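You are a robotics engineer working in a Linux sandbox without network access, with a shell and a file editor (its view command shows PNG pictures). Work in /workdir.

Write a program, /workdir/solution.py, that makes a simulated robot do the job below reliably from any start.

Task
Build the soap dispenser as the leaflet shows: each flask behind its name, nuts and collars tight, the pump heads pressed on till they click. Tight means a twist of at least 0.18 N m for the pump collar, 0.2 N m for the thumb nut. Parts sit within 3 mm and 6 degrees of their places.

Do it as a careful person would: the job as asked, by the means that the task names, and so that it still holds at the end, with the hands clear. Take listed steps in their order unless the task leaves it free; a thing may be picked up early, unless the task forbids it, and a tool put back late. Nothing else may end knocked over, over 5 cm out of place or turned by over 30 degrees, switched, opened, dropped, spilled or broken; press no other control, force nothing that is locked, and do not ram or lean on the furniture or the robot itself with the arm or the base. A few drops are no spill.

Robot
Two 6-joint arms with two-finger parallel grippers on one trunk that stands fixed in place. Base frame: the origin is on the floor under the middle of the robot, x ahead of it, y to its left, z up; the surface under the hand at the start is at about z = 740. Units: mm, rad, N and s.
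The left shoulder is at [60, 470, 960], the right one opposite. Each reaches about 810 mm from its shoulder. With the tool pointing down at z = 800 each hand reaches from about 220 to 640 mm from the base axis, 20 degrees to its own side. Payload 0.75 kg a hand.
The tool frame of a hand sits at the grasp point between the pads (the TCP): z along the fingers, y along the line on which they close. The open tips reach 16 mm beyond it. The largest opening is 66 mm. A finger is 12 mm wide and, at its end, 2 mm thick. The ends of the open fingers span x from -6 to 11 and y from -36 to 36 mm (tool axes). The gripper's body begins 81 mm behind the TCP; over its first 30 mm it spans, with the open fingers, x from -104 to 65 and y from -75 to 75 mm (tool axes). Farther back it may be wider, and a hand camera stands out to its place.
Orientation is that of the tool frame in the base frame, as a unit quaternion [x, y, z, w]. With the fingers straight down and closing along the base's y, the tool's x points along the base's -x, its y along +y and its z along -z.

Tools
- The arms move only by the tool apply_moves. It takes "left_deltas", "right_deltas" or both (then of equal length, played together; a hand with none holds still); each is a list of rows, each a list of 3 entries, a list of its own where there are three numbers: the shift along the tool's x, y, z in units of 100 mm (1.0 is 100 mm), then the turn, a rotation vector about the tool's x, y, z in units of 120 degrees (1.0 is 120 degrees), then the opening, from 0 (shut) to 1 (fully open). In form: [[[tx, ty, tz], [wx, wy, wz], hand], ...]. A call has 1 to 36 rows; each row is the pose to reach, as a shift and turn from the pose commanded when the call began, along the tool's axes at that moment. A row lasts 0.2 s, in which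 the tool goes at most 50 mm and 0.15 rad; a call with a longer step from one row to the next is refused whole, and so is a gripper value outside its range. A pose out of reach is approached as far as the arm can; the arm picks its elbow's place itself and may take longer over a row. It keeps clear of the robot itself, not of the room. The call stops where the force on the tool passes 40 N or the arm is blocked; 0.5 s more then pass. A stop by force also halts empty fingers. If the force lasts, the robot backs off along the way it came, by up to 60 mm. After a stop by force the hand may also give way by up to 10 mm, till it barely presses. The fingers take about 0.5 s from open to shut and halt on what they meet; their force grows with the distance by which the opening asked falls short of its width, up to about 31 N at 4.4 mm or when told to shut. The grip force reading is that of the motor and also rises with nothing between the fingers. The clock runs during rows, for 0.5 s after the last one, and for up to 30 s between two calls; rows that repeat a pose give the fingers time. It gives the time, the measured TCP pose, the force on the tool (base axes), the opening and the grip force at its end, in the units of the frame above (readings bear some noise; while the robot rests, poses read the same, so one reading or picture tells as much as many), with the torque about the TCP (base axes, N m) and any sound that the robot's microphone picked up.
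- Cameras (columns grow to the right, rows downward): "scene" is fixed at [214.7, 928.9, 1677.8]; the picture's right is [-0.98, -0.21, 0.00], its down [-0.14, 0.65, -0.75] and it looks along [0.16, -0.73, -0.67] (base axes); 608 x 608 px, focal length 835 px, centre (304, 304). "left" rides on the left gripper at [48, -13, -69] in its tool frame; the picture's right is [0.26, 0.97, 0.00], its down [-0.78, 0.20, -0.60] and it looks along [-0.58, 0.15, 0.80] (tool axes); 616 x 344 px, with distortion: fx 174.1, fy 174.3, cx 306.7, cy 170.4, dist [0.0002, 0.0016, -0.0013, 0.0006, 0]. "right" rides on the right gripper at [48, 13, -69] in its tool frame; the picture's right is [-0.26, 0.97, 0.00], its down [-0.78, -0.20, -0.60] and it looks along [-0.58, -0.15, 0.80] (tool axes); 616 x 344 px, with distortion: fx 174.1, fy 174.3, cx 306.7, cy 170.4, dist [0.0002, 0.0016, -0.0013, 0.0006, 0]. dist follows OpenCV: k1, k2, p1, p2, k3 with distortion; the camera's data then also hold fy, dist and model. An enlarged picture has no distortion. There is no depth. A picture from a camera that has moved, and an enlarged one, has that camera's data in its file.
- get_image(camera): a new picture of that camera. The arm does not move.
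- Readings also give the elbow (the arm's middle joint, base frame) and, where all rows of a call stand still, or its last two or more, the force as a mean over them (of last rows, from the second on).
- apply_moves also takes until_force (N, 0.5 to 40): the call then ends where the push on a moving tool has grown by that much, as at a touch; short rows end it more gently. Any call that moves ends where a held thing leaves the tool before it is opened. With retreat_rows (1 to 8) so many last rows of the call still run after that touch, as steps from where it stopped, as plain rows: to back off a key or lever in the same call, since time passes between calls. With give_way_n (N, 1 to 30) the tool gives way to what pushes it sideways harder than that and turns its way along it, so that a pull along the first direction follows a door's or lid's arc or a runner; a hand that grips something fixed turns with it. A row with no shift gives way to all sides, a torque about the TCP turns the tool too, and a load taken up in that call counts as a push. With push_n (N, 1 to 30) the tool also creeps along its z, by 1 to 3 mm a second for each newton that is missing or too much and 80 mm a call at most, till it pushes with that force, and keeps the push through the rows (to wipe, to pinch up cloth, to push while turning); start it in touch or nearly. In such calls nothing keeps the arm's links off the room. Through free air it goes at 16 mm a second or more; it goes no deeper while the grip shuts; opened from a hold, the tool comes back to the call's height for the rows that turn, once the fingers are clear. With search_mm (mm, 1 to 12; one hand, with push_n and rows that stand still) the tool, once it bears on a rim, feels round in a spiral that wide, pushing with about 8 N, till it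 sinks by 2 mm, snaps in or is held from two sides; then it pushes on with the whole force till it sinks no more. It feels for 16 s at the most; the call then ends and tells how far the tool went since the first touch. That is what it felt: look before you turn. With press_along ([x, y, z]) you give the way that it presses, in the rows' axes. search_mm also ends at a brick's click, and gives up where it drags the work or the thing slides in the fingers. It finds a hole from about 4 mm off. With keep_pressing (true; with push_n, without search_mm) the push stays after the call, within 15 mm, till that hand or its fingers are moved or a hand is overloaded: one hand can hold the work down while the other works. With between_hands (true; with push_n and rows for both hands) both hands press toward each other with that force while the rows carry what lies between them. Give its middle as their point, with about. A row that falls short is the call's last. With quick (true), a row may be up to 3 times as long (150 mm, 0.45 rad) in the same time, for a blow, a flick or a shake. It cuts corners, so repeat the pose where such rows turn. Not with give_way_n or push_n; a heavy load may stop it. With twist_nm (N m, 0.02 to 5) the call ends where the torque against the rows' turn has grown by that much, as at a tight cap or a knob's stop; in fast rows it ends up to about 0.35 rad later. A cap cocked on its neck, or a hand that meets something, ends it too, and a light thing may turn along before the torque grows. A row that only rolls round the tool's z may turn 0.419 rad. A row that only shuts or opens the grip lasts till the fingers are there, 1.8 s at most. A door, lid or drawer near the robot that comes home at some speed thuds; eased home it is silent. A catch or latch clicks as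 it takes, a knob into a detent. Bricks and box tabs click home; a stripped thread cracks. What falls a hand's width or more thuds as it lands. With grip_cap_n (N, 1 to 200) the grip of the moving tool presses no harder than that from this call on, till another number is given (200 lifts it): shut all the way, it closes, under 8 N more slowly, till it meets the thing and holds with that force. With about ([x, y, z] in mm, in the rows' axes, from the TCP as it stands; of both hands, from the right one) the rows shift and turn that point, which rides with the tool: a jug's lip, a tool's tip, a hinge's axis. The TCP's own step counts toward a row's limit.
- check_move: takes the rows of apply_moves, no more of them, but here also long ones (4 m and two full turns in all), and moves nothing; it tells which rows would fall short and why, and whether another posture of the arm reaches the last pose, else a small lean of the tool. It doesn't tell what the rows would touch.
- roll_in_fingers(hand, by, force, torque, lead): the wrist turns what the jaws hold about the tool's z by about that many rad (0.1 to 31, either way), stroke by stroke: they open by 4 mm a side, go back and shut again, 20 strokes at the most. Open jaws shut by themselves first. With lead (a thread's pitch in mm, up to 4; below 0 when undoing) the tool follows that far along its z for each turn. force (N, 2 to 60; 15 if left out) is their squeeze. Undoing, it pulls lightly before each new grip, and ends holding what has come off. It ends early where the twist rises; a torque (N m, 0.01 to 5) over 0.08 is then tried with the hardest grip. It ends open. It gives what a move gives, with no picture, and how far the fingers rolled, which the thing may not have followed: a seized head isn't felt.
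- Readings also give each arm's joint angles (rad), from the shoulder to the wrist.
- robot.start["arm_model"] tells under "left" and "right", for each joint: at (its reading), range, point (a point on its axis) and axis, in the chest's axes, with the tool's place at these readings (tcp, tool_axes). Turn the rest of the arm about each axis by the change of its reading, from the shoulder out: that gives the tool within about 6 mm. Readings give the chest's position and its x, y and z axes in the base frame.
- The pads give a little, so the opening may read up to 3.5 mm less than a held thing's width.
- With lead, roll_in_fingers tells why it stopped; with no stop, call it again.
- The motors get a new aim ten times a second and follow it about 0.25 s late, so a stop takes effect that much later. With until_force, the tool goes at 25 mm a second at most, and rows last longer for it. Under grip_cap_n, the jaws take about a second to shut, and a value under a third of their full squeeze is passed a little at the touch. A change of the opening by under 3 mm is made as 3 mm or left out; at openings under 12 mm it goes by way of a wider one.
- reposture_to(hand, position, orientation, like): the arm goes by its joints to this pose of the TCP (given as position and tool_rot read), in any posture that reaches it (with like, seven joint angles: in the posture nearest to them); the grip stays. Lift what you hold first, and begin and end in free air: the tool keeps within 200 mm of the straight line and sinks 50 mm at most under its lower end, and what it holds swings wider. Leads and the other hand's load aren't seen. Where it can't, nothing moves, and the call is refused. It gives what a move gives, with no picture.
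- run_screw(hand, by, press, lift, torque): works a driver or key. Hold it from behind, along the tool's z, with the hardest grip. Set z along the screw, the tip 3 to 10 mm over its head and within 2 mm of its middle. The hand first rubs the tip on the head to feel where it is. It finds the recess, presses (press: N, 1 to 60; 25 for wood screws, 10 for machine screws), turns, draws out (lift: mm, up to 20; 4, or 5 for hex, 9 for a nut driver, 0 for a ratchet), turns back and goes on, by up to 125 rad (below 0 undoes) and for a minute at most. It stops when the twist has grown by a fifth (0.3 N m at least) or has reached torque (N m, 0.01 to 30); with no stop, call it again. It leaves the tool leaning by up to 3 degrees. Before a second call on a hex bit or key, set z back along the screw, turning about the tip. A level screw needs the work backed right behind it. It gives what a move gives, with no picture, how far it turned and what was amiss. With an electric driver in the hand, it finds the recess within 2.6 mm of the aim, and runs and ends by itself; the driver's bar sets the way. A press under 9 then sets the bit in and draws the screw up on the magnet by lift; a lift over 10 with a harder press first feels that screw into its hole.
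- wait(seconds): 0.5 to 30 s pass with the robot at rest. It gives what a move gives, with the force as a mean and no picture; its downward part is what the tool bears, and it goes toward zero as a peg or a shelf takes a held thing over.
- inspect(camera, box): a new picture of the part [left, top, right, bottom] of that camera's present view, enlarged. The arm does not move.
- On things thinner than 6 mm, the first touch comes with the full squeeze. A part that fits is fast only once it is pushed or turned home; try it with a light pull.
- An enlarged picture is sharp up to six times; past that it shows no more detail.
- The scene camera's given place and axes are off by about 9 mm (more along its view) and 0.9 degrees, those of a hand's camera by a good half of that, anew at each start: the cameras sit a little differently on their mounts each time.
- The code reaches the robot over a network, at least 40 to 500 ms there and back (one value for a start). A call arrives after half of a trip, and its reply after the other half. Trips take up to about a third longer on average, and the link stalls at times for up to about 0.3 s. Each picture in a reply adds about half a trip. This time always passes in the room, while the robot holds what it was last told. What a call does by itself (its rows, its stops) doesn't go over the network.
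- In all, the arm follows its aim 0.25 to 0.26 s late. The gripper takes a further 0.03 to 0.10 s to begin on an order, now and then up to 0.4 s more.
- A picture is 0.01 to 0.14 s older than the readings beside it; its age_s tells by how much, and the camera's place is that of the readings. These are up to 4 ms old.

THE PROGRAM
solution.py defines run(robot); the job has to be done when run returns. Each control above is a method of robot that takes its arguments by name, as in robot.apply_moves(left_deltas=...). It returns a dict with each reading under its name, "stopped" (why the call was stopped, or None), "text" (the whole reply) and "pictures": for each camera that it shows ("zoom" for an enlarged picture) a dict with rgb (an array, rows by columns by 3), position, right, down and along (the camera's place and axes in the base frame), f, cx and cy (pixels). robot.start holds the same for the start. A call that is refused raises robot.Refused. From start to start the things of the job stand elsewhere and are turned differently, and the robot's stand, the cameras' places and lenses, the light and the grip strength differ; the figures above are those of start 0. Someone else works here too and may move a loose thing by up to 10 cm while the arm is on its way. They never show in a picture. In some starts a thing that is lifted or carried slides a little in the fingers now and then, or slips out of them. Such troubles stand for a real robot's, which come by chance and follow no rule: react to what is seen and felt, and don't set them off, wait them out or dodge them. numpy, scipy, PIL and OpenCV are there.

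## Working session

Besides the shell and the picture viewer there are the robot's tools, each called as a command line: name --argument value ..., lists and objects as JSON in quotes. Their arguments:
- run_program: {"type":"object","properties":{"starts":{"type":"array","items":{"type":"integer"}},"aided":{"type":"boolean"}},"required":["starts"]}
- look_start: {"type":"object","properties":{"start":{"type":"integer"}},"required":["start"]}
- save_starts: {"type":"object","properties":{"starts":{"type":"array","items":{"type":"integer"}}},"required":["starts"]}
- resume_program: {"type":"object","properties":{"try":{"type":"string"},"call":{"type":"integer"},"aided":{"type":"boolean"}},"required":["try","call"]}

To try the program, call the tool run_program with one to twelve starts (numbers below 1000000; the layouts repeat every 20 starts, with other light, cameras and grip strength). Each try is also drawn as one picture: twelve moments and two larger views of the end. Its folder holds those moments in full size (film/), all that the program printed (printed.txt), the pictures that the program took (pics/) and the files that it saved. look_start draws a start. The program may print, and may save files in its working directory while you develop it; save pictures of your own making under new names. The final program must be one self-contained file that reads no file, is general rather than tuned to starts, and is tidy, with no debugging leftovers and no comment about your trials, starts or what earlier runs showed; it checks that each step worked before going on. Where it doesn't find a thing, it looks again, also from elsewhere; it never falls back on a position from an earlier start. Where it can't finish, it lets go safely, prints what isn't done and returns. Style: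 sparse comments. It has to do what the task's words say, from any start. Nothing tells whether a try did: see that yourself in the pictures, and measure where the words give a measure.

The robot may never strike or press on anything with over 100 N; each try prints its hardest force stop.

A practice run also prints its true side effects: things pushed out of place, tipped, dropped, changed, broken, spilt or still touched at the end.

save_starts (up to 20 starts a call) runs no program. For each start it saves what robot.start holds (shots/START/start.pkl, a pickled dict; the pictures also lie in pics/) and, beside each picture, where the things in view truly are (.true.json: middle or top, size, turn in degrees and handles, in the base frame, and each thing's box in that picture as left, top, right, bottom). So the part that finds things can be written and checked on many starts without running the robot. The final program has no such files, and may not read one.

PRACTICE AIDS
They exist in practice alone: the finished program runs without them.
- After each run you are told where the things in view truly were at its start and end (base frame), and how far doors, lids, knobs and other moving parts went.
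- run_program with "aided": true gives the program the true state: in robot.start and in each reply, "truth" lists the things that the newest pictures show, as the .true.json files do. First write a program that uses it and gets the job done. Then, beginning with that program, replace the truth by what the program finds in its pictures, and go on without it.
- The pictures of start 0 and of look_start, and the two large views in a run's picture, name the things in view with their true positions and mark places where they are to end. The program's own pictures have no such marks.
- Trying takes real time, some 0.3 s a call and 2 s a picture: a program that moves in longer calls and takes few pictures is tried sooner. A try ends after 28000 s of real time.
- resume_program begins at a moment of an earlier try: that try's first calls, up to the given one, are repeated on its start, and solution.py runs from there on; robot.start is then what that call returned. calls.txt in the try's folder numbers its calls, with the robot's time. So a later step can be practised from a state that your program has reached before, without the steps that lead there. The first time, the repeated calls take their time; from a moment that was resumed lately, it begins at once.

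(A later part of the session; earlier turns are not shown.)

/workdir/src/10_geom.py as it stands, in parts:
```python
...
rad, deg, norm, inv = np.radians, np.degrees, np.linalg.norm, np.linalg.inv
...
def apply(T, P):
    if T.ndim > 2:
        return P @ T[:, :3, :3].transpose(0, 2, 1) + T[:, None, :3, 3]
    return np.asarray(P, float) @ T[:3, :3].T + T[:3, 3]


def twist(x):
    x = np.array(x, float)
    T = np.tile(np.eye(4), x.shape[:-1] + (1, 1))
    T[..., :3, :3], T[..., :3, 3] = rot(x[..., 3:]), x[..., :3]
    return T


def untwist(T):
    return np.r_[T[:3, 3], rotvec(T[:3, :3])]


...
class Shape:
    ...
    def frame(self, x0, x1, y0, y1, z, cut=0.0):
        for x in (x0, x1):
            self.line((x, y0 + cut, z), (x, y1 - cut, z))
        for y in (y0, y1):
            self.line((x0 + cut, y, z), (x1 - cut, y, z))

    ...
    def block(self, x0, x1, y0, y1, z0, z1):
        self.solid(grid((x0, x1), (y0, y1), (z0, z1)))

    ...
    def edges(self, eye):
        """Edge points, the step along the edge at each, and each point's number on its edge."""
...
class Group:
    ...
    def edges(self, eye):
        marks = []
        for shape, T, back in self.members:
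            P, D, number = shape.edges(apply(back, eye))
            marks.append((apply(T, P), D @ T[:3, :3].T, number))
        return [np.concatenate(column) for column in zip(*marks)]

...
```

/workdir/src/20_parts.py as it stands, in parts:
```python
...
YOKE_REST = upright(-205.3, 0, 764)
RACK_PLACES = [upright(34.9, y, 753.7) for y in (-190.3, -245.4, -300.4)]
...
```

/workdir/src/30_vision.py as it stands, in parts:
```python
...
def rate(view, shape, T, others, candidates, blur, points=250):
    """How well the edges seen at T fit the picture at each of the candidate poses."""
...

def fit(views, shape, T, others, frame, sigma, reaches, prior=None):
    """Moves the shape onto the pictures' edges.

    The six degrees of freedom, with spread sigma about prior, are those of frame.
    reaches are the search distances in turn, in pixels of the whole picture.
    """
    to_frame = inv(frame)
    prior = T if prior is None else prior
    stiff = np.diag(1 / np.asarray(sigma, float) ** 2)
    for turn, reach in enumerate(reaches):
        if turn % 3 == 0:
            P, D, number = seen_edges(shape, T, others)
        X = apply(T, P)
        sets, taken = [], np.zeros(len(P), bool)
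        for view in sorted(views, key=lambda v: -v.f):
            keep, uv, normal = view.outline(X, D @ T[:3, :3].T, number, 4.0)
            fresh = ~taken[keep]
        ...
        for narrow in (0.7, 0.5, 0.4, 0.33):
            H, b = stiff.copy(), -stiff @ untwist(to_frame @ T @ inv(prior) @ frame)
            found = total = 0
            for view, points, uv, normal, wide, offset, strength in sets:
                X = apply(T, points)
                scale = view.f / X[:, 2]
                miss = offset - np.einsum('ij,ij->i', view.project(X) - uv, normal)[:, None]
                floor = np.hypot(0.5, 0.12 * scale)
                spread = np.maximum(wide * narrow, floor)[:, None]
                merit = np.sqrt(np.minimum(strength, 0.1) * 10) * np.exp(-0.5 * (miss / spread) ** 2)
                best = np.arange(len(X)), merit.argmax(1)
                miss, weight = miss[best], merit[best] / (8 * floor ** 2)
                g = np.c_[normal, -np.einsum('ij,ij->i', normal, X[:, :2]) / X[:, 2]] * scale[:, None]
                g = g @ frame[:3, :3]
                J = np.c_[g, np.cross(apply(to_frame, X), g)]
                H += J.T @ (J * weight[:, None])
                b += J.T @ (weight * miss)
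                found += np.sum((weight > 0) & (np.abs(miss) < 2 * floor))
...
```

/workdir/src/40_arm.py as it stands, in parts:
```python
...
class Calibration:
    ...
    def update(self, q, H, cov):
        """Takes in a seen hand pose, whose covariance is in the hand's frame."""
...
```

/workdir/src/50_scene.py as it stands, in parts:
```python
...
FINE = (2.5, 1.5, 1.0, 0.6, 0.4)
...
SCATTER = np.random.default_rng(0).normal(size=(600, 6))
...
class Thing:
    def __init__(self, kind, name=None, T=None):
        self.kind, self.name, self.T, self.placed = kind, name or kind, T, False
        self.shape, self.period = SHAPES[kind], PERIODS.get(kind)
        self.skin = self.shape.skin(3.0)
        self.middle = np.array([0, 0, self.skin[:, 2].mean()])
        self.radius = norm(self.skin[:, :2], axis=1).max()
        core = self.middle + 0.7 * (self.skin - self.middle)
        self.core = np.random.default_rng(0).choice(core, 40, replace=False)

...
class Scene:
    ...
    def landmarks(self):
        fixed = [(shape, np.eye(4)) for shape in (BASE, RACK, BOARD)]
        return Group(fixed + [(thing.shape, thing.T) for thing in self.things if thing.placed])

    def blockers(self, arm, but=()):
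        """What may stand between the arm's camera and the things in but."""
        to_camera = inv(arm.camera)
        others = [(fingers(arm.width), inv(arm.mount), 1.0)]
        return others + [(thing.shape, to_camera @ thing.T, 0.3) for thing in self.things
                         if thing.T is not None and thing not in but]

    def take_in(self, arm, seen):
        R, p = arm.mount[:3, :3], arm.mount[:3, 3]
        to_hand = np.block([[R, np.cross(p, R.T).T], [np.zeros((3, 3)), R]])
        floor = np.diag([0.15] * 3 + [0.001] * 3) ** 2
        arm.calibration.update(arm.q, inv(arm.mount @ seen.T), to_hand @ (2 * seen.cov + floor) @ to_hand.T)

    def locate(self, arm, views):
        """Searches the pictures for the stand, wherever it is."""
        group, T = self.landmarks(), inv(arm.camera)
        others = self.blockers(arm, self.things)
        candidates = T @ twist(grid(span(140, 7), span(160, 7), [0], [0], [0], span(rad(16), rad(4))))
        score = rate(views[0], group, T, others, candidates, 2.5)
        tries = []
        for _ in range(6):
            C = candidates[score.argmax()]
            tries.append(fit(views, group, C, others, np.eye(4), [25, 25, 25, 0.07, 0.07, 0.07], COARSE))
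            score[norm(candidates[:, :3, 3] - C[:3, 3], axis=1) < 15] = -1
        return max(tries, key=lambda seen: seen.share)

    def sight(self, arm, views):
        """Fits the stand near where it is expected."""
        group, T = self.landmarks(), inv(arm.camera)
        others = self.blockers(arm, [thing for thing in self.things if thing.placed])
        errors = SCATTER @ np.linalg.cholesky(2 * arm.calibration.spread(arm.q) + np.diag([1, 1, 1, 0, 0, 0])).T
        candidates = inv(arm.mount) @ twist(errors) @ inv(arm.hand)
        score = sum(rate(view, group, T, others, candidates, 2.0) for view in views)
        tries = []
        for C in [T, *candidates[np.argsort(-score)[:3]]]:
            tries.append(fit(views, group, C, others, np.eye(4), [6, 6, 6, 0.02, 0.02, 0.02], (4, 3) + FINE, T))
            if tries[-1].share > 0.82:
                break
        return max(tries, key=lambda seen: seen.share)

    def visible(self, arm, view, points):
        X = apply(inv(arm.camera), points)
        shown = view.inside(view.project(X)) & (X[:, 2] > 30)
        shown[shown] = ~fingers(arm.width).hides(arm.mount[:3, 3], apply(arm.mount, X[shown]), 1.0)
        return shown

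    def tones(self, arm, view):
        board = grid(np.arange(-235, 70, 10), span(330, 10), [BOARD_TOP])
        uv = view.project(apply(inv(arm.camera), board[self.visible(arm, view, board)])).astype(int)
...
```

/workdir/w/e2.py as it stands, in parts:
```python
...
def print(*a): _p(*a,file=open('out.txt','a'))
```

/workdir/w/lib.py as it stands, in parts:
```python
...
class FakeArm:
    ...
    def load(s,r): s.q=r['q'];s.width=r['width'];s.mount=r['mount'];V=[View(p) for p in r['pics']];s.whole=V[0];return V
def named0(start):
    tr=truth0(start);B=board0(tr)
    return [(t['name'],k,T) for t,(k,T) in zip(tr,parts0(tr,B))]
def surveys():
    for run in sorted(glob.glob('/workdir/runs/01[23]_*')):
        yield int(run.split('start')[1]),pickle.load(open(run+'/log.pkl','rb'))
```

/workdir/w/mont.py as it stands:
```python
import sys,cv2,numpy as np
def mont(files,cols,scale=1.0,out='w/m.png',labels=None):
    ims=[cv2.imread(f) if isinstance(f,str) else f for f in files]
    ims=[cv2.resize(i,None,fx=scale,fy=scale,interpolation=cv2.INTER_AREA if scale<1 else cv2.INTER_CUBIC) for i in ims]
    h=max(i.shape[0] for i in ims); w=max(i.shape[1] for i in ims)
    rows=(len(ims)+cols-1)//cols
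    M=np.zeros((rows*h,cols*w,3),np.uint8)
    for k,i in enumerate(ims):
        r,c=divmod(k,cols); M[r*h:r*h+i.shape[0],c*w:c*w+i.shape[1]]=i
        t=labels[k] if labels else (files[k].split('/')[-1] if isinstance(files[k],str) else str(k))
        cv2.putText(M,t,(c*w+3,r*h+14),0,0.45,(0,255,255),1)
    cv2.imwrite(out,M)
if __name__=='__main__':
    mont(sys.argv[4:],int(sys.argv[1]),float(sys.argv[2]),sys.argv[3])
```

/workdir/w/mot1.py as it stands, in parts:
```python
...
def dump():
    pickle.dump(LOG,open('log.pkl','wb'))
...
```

View /workdir/w/m.png

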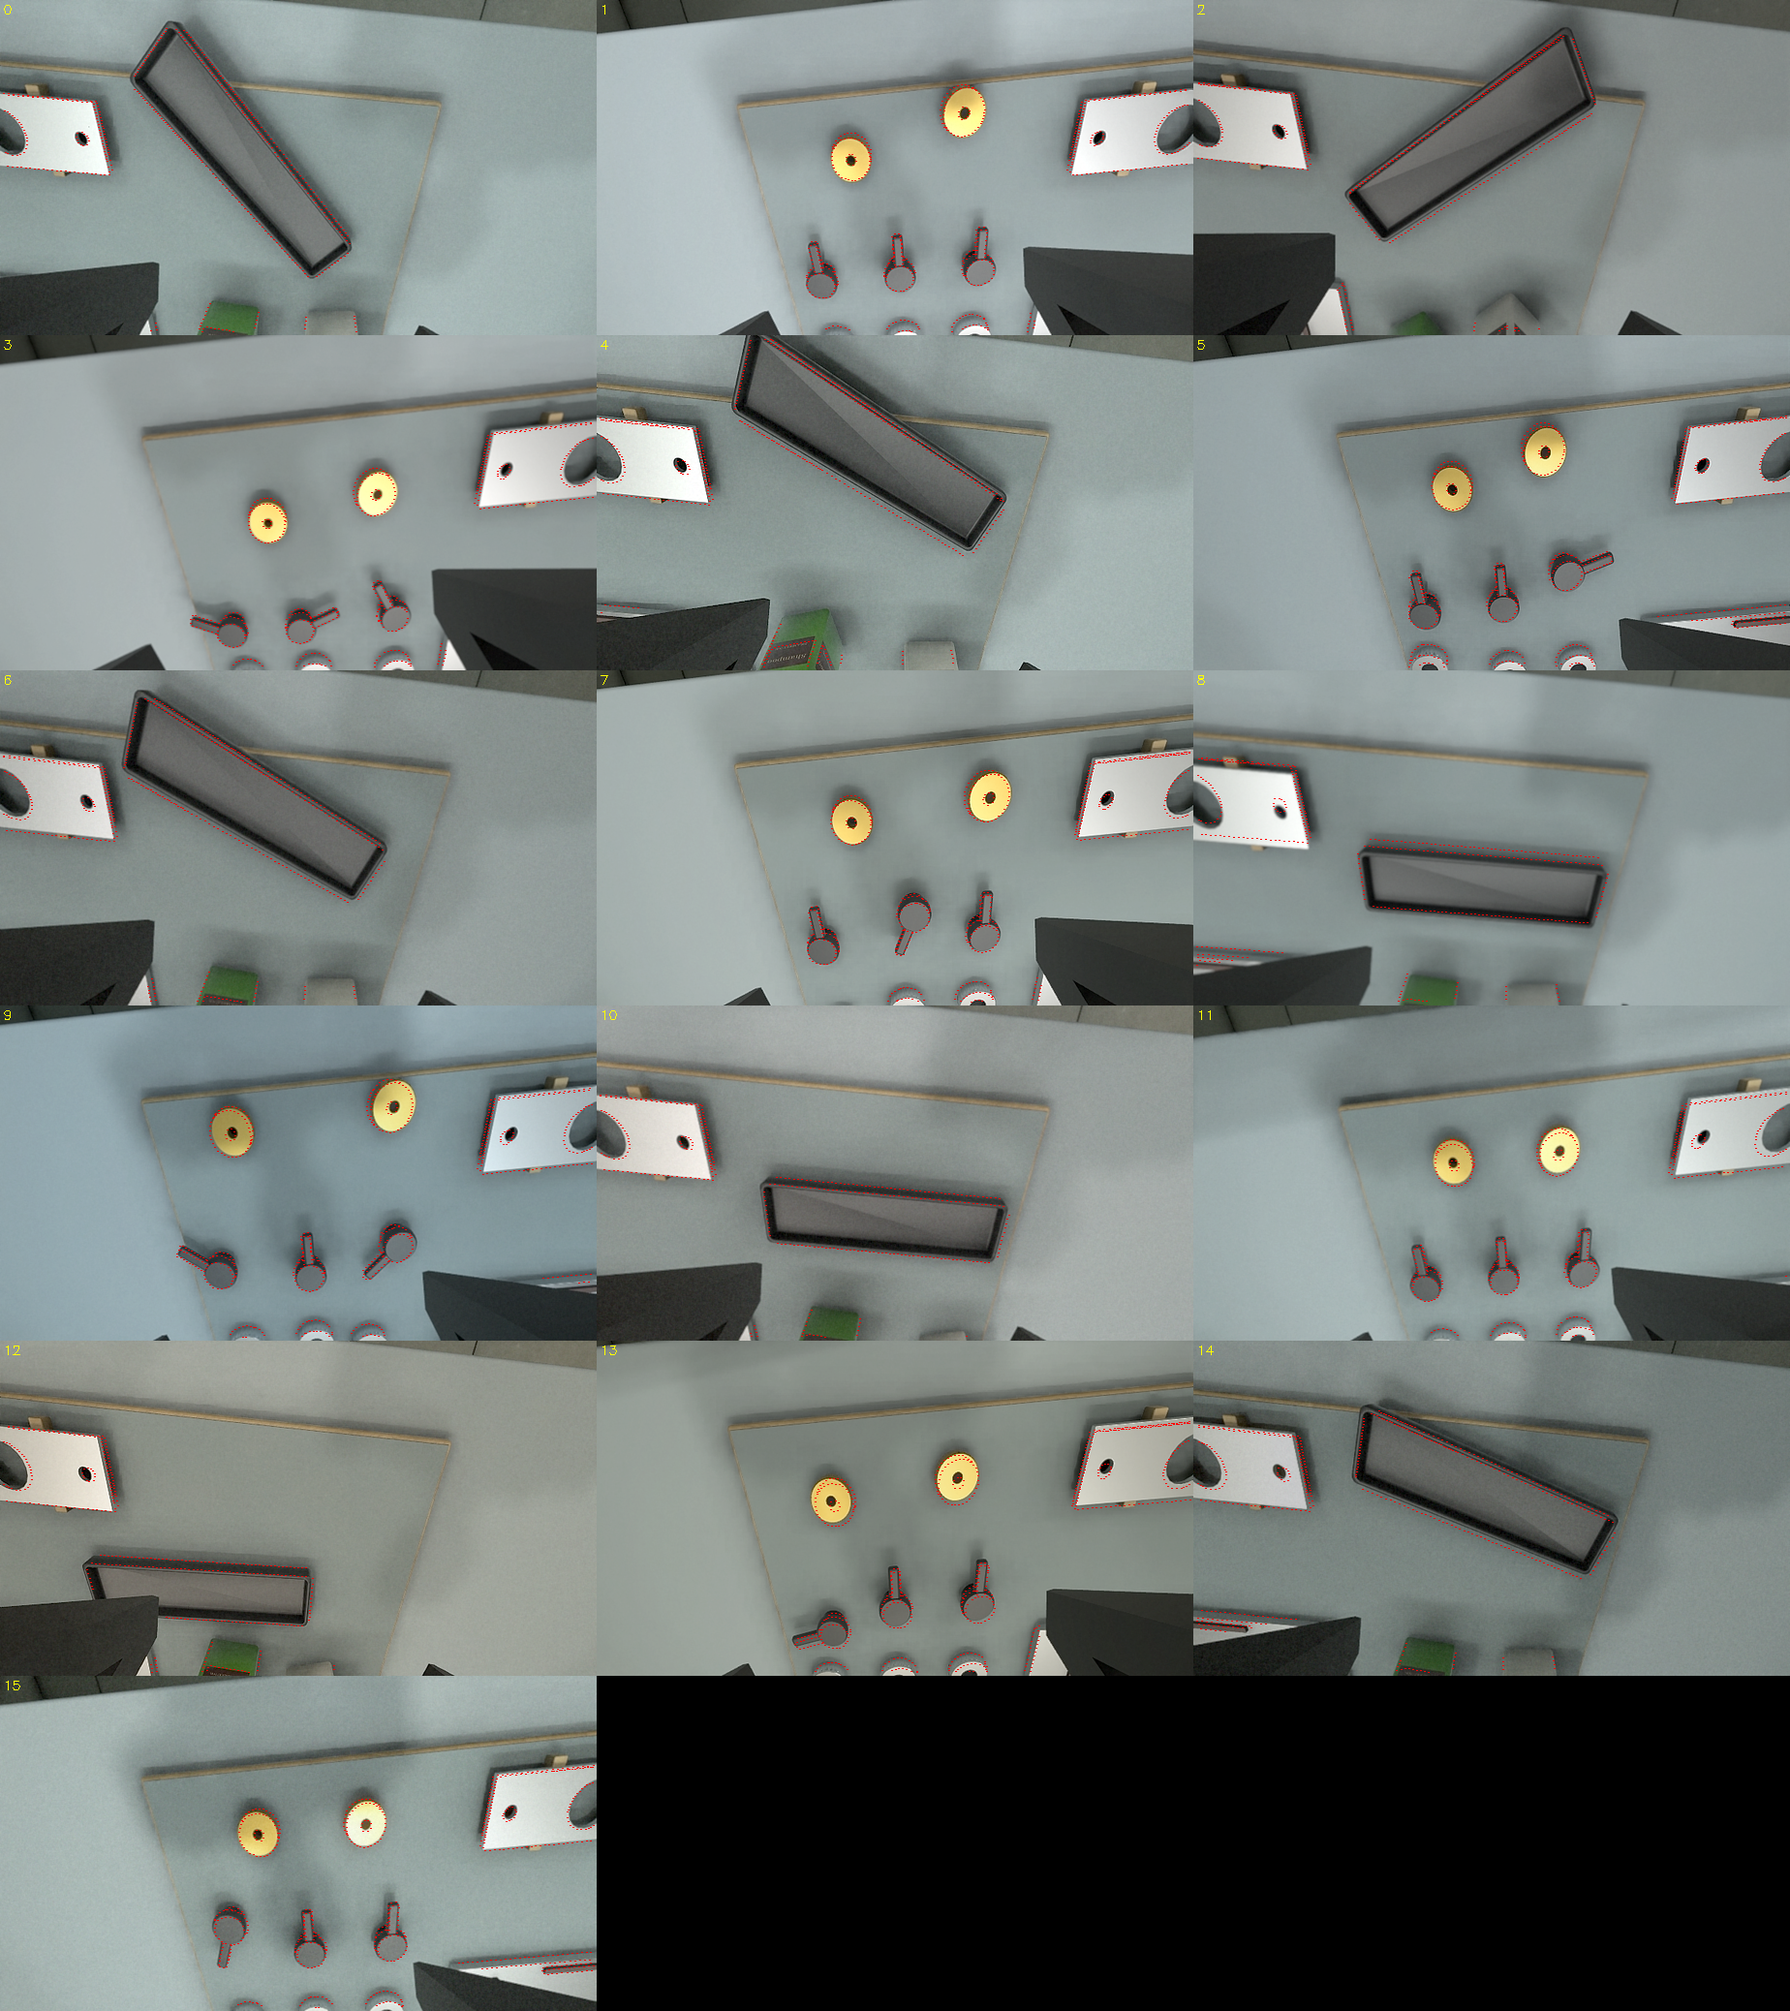

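```bash
cd /workdir && python3 - <<'E'
s=open('src/30_vision.py').read()
s=s.replace('''def fit(views, shape, T, others, frame, sigma, reaches, prior=None):
    """Moves the shape onto the pictures' edges.

    The six degrees of freedom, with spread sigma about prior, are those of frame.
''','''def fit(views, shape, T, others, frame, spread, reaches, prior=None):
    """Moves the shape onto the pictures' edges.

    The six degrees of freedom are those of frame; spread gives their deviations or covariance about prior.
''').replace("stiff = np.diag(1 / np.asarray(sigma, float) ** 2)","stiff = inv(spread if np.ndim(spread) == 2 else np.diag(np.square(spread)))")
s=s.replace("spread = np.maximum(wide * narrow, floor)[:, None]","window = np.maximum(wide * narrow, floor)[:, None]").replace("(miss / spread) ** 2","(miss / window) ** 2")
open('src/30_vision.py','w').write(s)
s=open('src/50_scene.py').read()
old=s[s.index("    def sight(self, arm, views):"):s.index("    def visible(")]
new='''    def sight(self, arm, views):
        """Fits the stand near where it is expected and, if that works, refines the calibration."""
        group, T, hand = self.landmarks(), inv(arm.camera), inv(arm.mount)
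        others = self.blockers(arm, [thing for thing in self.things if thing.landmark])
        spread = 2 * arm.calibration.spread(arm.q) + np.diag([0.7, 0.7, 0.7, 0.002, 0.002, 0.002]) ** 2
        candidates = hand @ twist(SCATTER @ np.linalg.cholesky(spread).T) @ inv(arm.hand)
        score = sum(rate(view, group, T, others, candidates, 2.0) for view in views)
        best = None
        for C in [T, *candidates[np.argsort(-score)[:3]]]:
            seen = fit(views, group, C, others, hand, spread, FINE, T)
            if best is None or seen.share > best.share:
                best = seen
            if seen.share > 0.82:
                break
        best = fit(views, group, best.T, others, np.eye(4), [4, 4, 4, 0.015, 0.015, 0.015], FINE[-2:], T)
        miss = untwist(arm.mount @ best.T @ arm.hand)
        best.odd = np.sqrt(miss @ inv(spread + self.noise(arm, best)) @ miss)
        if best.share > 0.7 and best.count > 150 and (best.odd < 4 or best.share > 0.82):
            self.take_in(arm, best)
        return best

'''
s=s.replace(old,new)
old=s[s.index("    def take_in("):s.index("    def locate(")]
new='''    @staticmethod
    def noise(arm, seen):
        """The covariance of a sighting, in the hand's frame."""
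        R, p = arm.mount[:3, :3], arm.mount[:3, 3]
        to_hand = np.block([[R, np.cross(p, R.T).T], [np.zeros((3, 3)), R]])
        return to_hand @ (4 * seen.cov + np.diag([0.15] * 3 + [0.001] * 3) ** 2) @ to_hand.T

    def take_in(self, arm, seen):
        arm.calibration.update(arm.q, inv(arm.mount @ seen.T), self.noise(arm, seen))

'''
s=s.replace(old,new).replace("for thing in self.things if thing.placed])","for thing in self.things if thing.landmark])")
s=s.replace("self.kind, self.name, self.T, self.placed = kind, name or kind, T, False","self.kind, self.name, self.T = kind, name or kind, T\n        self.placed, self.landmark = False, T is not None")
open('src/50_scene.py','w').write(s)
E
cat > w/t5.py <<'E'
exec(open('/workdir/w/lib.py').read())
for st,L in surveys():
  S=Scene();AR={s:FakeArm(s) for s in('left','right')};out=[]
  S.things=[Thing('yoke',T=YOKE_REST)]+[Thing('insert',T=T) for T in RACK_PLACES]
  for k,r in enumerate(L):
    A=AR[r['side']];V=A.load(r);t=time.time();H=A.hand
    if r['tag']=='locate': f=S.locate(A,V);S.take_in(A,f);f.odd=0
    else: f=S.sight(A,V)
    tip=(0,0,60)
    out.append('%.2f/%d/%.1f/%.1f'%(f.share,f.count,f.odd,norm(apply(H,tip)-apply(A.hand,tip))))
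    r['cam']=A.camera
  print(st,' '.join(out));print('      ',*[deg(A.calibration.state[6:12]).round(1) for A in AR.values()])
  pickle.dump(L,open(glob.glob(f'runs/01[23]_start{st}')[0]+'/log.pkl','wb'))
for st in range(20):
    N=named0(st);print(st,[a[2][:2,3].round(1).tolist() for a in N if a[1]=='insert'],end='; ')
E
time python3 w/t5.py; grep -o '"yaw": [^,]*' shots/3/pics/000_scene.true.json | head -3
```

```text
21 0.85/1290/0.0/80.7 0.92/1528/0.8/5.6 0.85/1633/1.1/1.9 0.76/1135/1.4/2.5 0.74/537/1.3/1.3 0.84/1017/1.9/1.9 0.84/1412/0.0/77.2 0.92/1808/1.2/1.7 0.87/1574/1.3/1.5 0.76/1207/0.9/1.6 0.80/757/1.0/1.5 0.84/1292/1.8/2.3
       [ 0.7  0.5 -0.6  0.5 -0.4 -2.8] [-0.3  0.1 -0.3  1.5  0.5 -0.1]
23 0.90/1340/0.0/68.6 0.92/1591/1.1/6.4 0.88/1545/0.7/1.3 0.86/1340/1.6/1.3 0.78/604/2.4/2.3 0.82/825/1.6/2.5 0.80/1165/0.0/54.1 0.90/1761/1.4/6.1 0.86/1507/1.0/1.6 0.74/1124/1.3/2.1 0.79/752/1.8/2.8 0.80/1133/1.2/1.4
       [ 0.8  0.3 -0.7  0.2 -0.9 -4.7] [ 0.3  0.3 -0.1 -3.2 -0.6  2.5]
27 0.82/1157/0.0/45.2 0.97/1585/0.7/0.9 0.90/1771/1.0/0.8 0.76/1142/2.0/2.9 0.78/616/1.7/2.9 0.86/1090/2.3/2.8 0.83/1434/0.0/49.9 0.91/1777/1.3/2.8 0.87/1678/1.3/1.8 0.77/1234/0.6/1.6 0.82/890/1.1/2.3 0.87/1439/2.1/2.7
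       [ 0.6  0.2 -0.2 -3.8 -1.9 -1.1] [-0.  -0.1  0.1 -1.5 -1.   0.8]
29 0.80/1180/0.0/60.4 0.94/1584/0.7/1.4 0.88/1651/1.0/1.0 0.77/1184/1.4/1.4 0.81/590/1.3/2.6 0.83/1014/0.8/1.2 0.85/1491/0.0/52.4 0.93/1815/1.4/4.4 0.89/1608/0.7/1.4 0.77/1165/1.2/1.2 0.87/839/1.1/1.6 0.89/1427/1.6/2.9
       [ 0.5  0.1 -0.2  0.9  0.3 -0.2] [ 0.4  0.   0.3 -1.6  0.4  1.1]
31 0.76/1076/0.0/48.6 0.93/1534/0.8/2.7 0.80/1596/0.9/0.8 0.75/1068/1.0/0.9 0.68/530/1.5/0.0 0.83/1051/1.3/3.0 0.86/1531/0.0/29.6 0.92/1761/1.0/4.3 0.87/1662/1.2/1.2 0.76/1131/1.4/2.8 0.84/828/1.7/3.3 0.85/1364/2.1/2.8
       [-0.4 -0.3 -0.6  3.9  0.5  0.6] [ 1.2  0.2 -0.  -0.5  1.6  1.2]
32 0.88/949/0.0/72.5 0.94/1563/1.0/4.9 0.78/1477/0.8/1.5 0.73/1091/2.3/2.6 0.75/545/2.1/2.9 0.83/1030/1.7/2.6 0.87/1432/0.0/77.5 0.92/1777/1.5/5.4 0.86/1613/1.8/2.0 0.77/1161/1.7/1.9 0.79/766/1.3/2.1 0.81/1288/1.5/2.3
       [-0.5 -0.3  0.1  1.5 -0.9 -1.2] [ 1.8 -0.2  0.1  1.2  0.3  4.3]
38 0.91/1041/0.0/39.9 0.96/1595/0.6/1.3 0.90/1698/1.0/1.2 0.80/1198/1.3/1.4 0.83/599/2.2/2.5 0.89/1077/1.7/1.9 0.90/1558/0.0/27.6 0.93/1805/1.1/2.4 0.89/1620/1.8/1.6 0.79/1150/1.3/2.8 0.88/887/1.0/2.1 0.85/1365/2.0/3.5
       [-0.1 -0.   0.1  1.1 -2.7  1.5] [ 0.7 -0.1  0.4 -4.7  0.9 -0.8]
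39 0.81/1324/0.0/101.6 0.96/1591/0.7/2.3 0.87/1740/0.8/1.3 0.77/1172/1.8/1.6 0.80/681/1.2/2.4 0.87/1145/2.3/1.7 0.79/1350/0.0/92.7 0.93/1779/1.1/3.9 0.88/1726/0.6/1.1 0.79/1307/1.6/1.7 0.82/887/1.4/1.6 0.86/1399/1.9/2.1
       [ 1.2 -0.   0.   1.6 -2.7 -1. ] [-0.5  0.1 -0.7 -0.   0.7  0.1]
0 [[35.2, -189.5], [35.3, -243.5], [35.4, -298.6]]; 1 [[34.0, -189.9], [34.0, -244.9], [34.0, -299.9]]; 2 [[33.6, -192.8], [33.5, -247.8], [32.4, -302.9]]; 3 [[33.4, -191.2], [32.4, -246.2], [32.5, -301.2]]; 4 [[34.0, -190.8], [34.2, -245.9], [34.3, -301.0]]; 5 [[36.0, -187.7], [35.8, -242.9], [36.6, -298.1]]; 6 [[33.1, -192.1], [32.8, -246.5], [32.5, -301.8]]; 7 [[33.1, -192.4], [33.2, -247.5], [32.3, -302.5]]; 8 [[34.7, -190.0], [34.7, -245.0], [34.7, -300.0]]; 9 [[34.1, -191.7], [32.9, -246.9], [32.8, -301.0]]; 10 [[32.7, -192.0], [32.7, -247.0], [32.7, -302.0]]; 11 [[33.6, -190.8], [33.4, -245.9], [33.3, -301.1]]; 12 [[34.5, -189.7], [34.4, -244.9], [34.2, -300.0]]; 13 [[33.1, -192.1], [32.9, -247.5], [32.5, -301.8]]; 14 [[33.1, -191.5], [32.4, -246.8], [31.6, -302.1]]; 15 [[34.0, -191.0], [33.8, -246.4], [33.4, -300.7]]; 16 [[35.4, -189.2], [35.5, -244.2], [35.5, -299.2]]; 17 [[33.2, -191.4], [33.2, -246.5], [33.3, -301.5]]; 18 [[35.1, -188.8], [34.9, -244.0], [35.7, -299.1]]; 19 [[34.0, -190.8], [34.2, -245.9], [34.3, -301.0]]; "yaw": -54.0
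"yaw": -89.0
"yaw": -88.0
real	0m42.779s
user	0m42.738s
sys	0m0.188s
```

```bash
cd /workdir && cat w/e1.py; tail -n 30 runs/010_start5/printed.txt | cut -c1-200; sed -n 1,12p runs/013_start23/calls.txt | cut -c1-250
```

```text
import pickle
np.set_printoptions(precision=1,suppress=True,linewidth=200)
def run(robot):
    A=Arm(robot,'right');L=Arm(robot,'left');C=A.calibration;LOG=[];out=open('out.txt','w')
    L.move([L.calibration.joints(aim((-200,400,1050),0,0))])
    rng=np.random.default_rng(0)
    for p,az,t in [((0,-30,940),45,40),((-130,-240,900),20,25)]:
        for mode in (0,1,2):
            for rep in range(3):
                H=aim(np.array(p)+rng.normal(size=3)*10,rad(az+rng.normal()*10),rad(t),(2,0,16))
                up=lambda dz,d=(0,0,0):C.joints(pose(d)@raised(H,dz));q=up(0)
                r=H[:2,3]+[460,510];r/=norm(r);M=np.array([[r[0],r[1],0],[-r[1],r[0],0],[0,0,1]])
                err=lambda:M@(apply(A.hand,(2,0,16))-apply(H,(2,0,16)))
                A.move([up(80,rng.normal(size=3)*20),up(70),up(28)],20);s='';lags=[]
                def shift(d,n=1):
                    T=A.chain.forward(A.command);A.play([A.chain.inverse(pose(M.T@d*k/n)@T) for k in range(1,n+1)])
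                for i in range(12):
                    e=err();s+=str(e)
                    if e[2]<3: break
                    d=np.r_[-e[:2]*(.7,.8),-np.clip(.35*e[2],1.5,7)]
                    lag=(M@(A.chain.forward(A.command)-A.chain.forward(A.q))[:3,3])[1]
                    if mode>0 and abs(e[1])>.45:
                        want=-np.sign(e[1])*(1.3 if mode==1 else .7)
                        if (want-lag)*e[1]<0: d[1]+=want-lag
                    shift(d,2)
                shift(np.array([0,0,-5.]),2)
                print(mode,s.replace('][','|').replace('  ',' '),'>',err(),'%.1f'%lag,file=out,flush=True)
1 0.2 s inspect
2 0.9 s inspect
3 3.6 s apply_moves
4 5.5 s apply_moves
5 6.0 s inspect
6 6.5 s inspect
7 9.7 s apply_moves
8 10.1 s inspect
9 10.8 s inspect
10 13.7 s apply_moves
11 14.1 s inspect
12 14.8 s inspect
```

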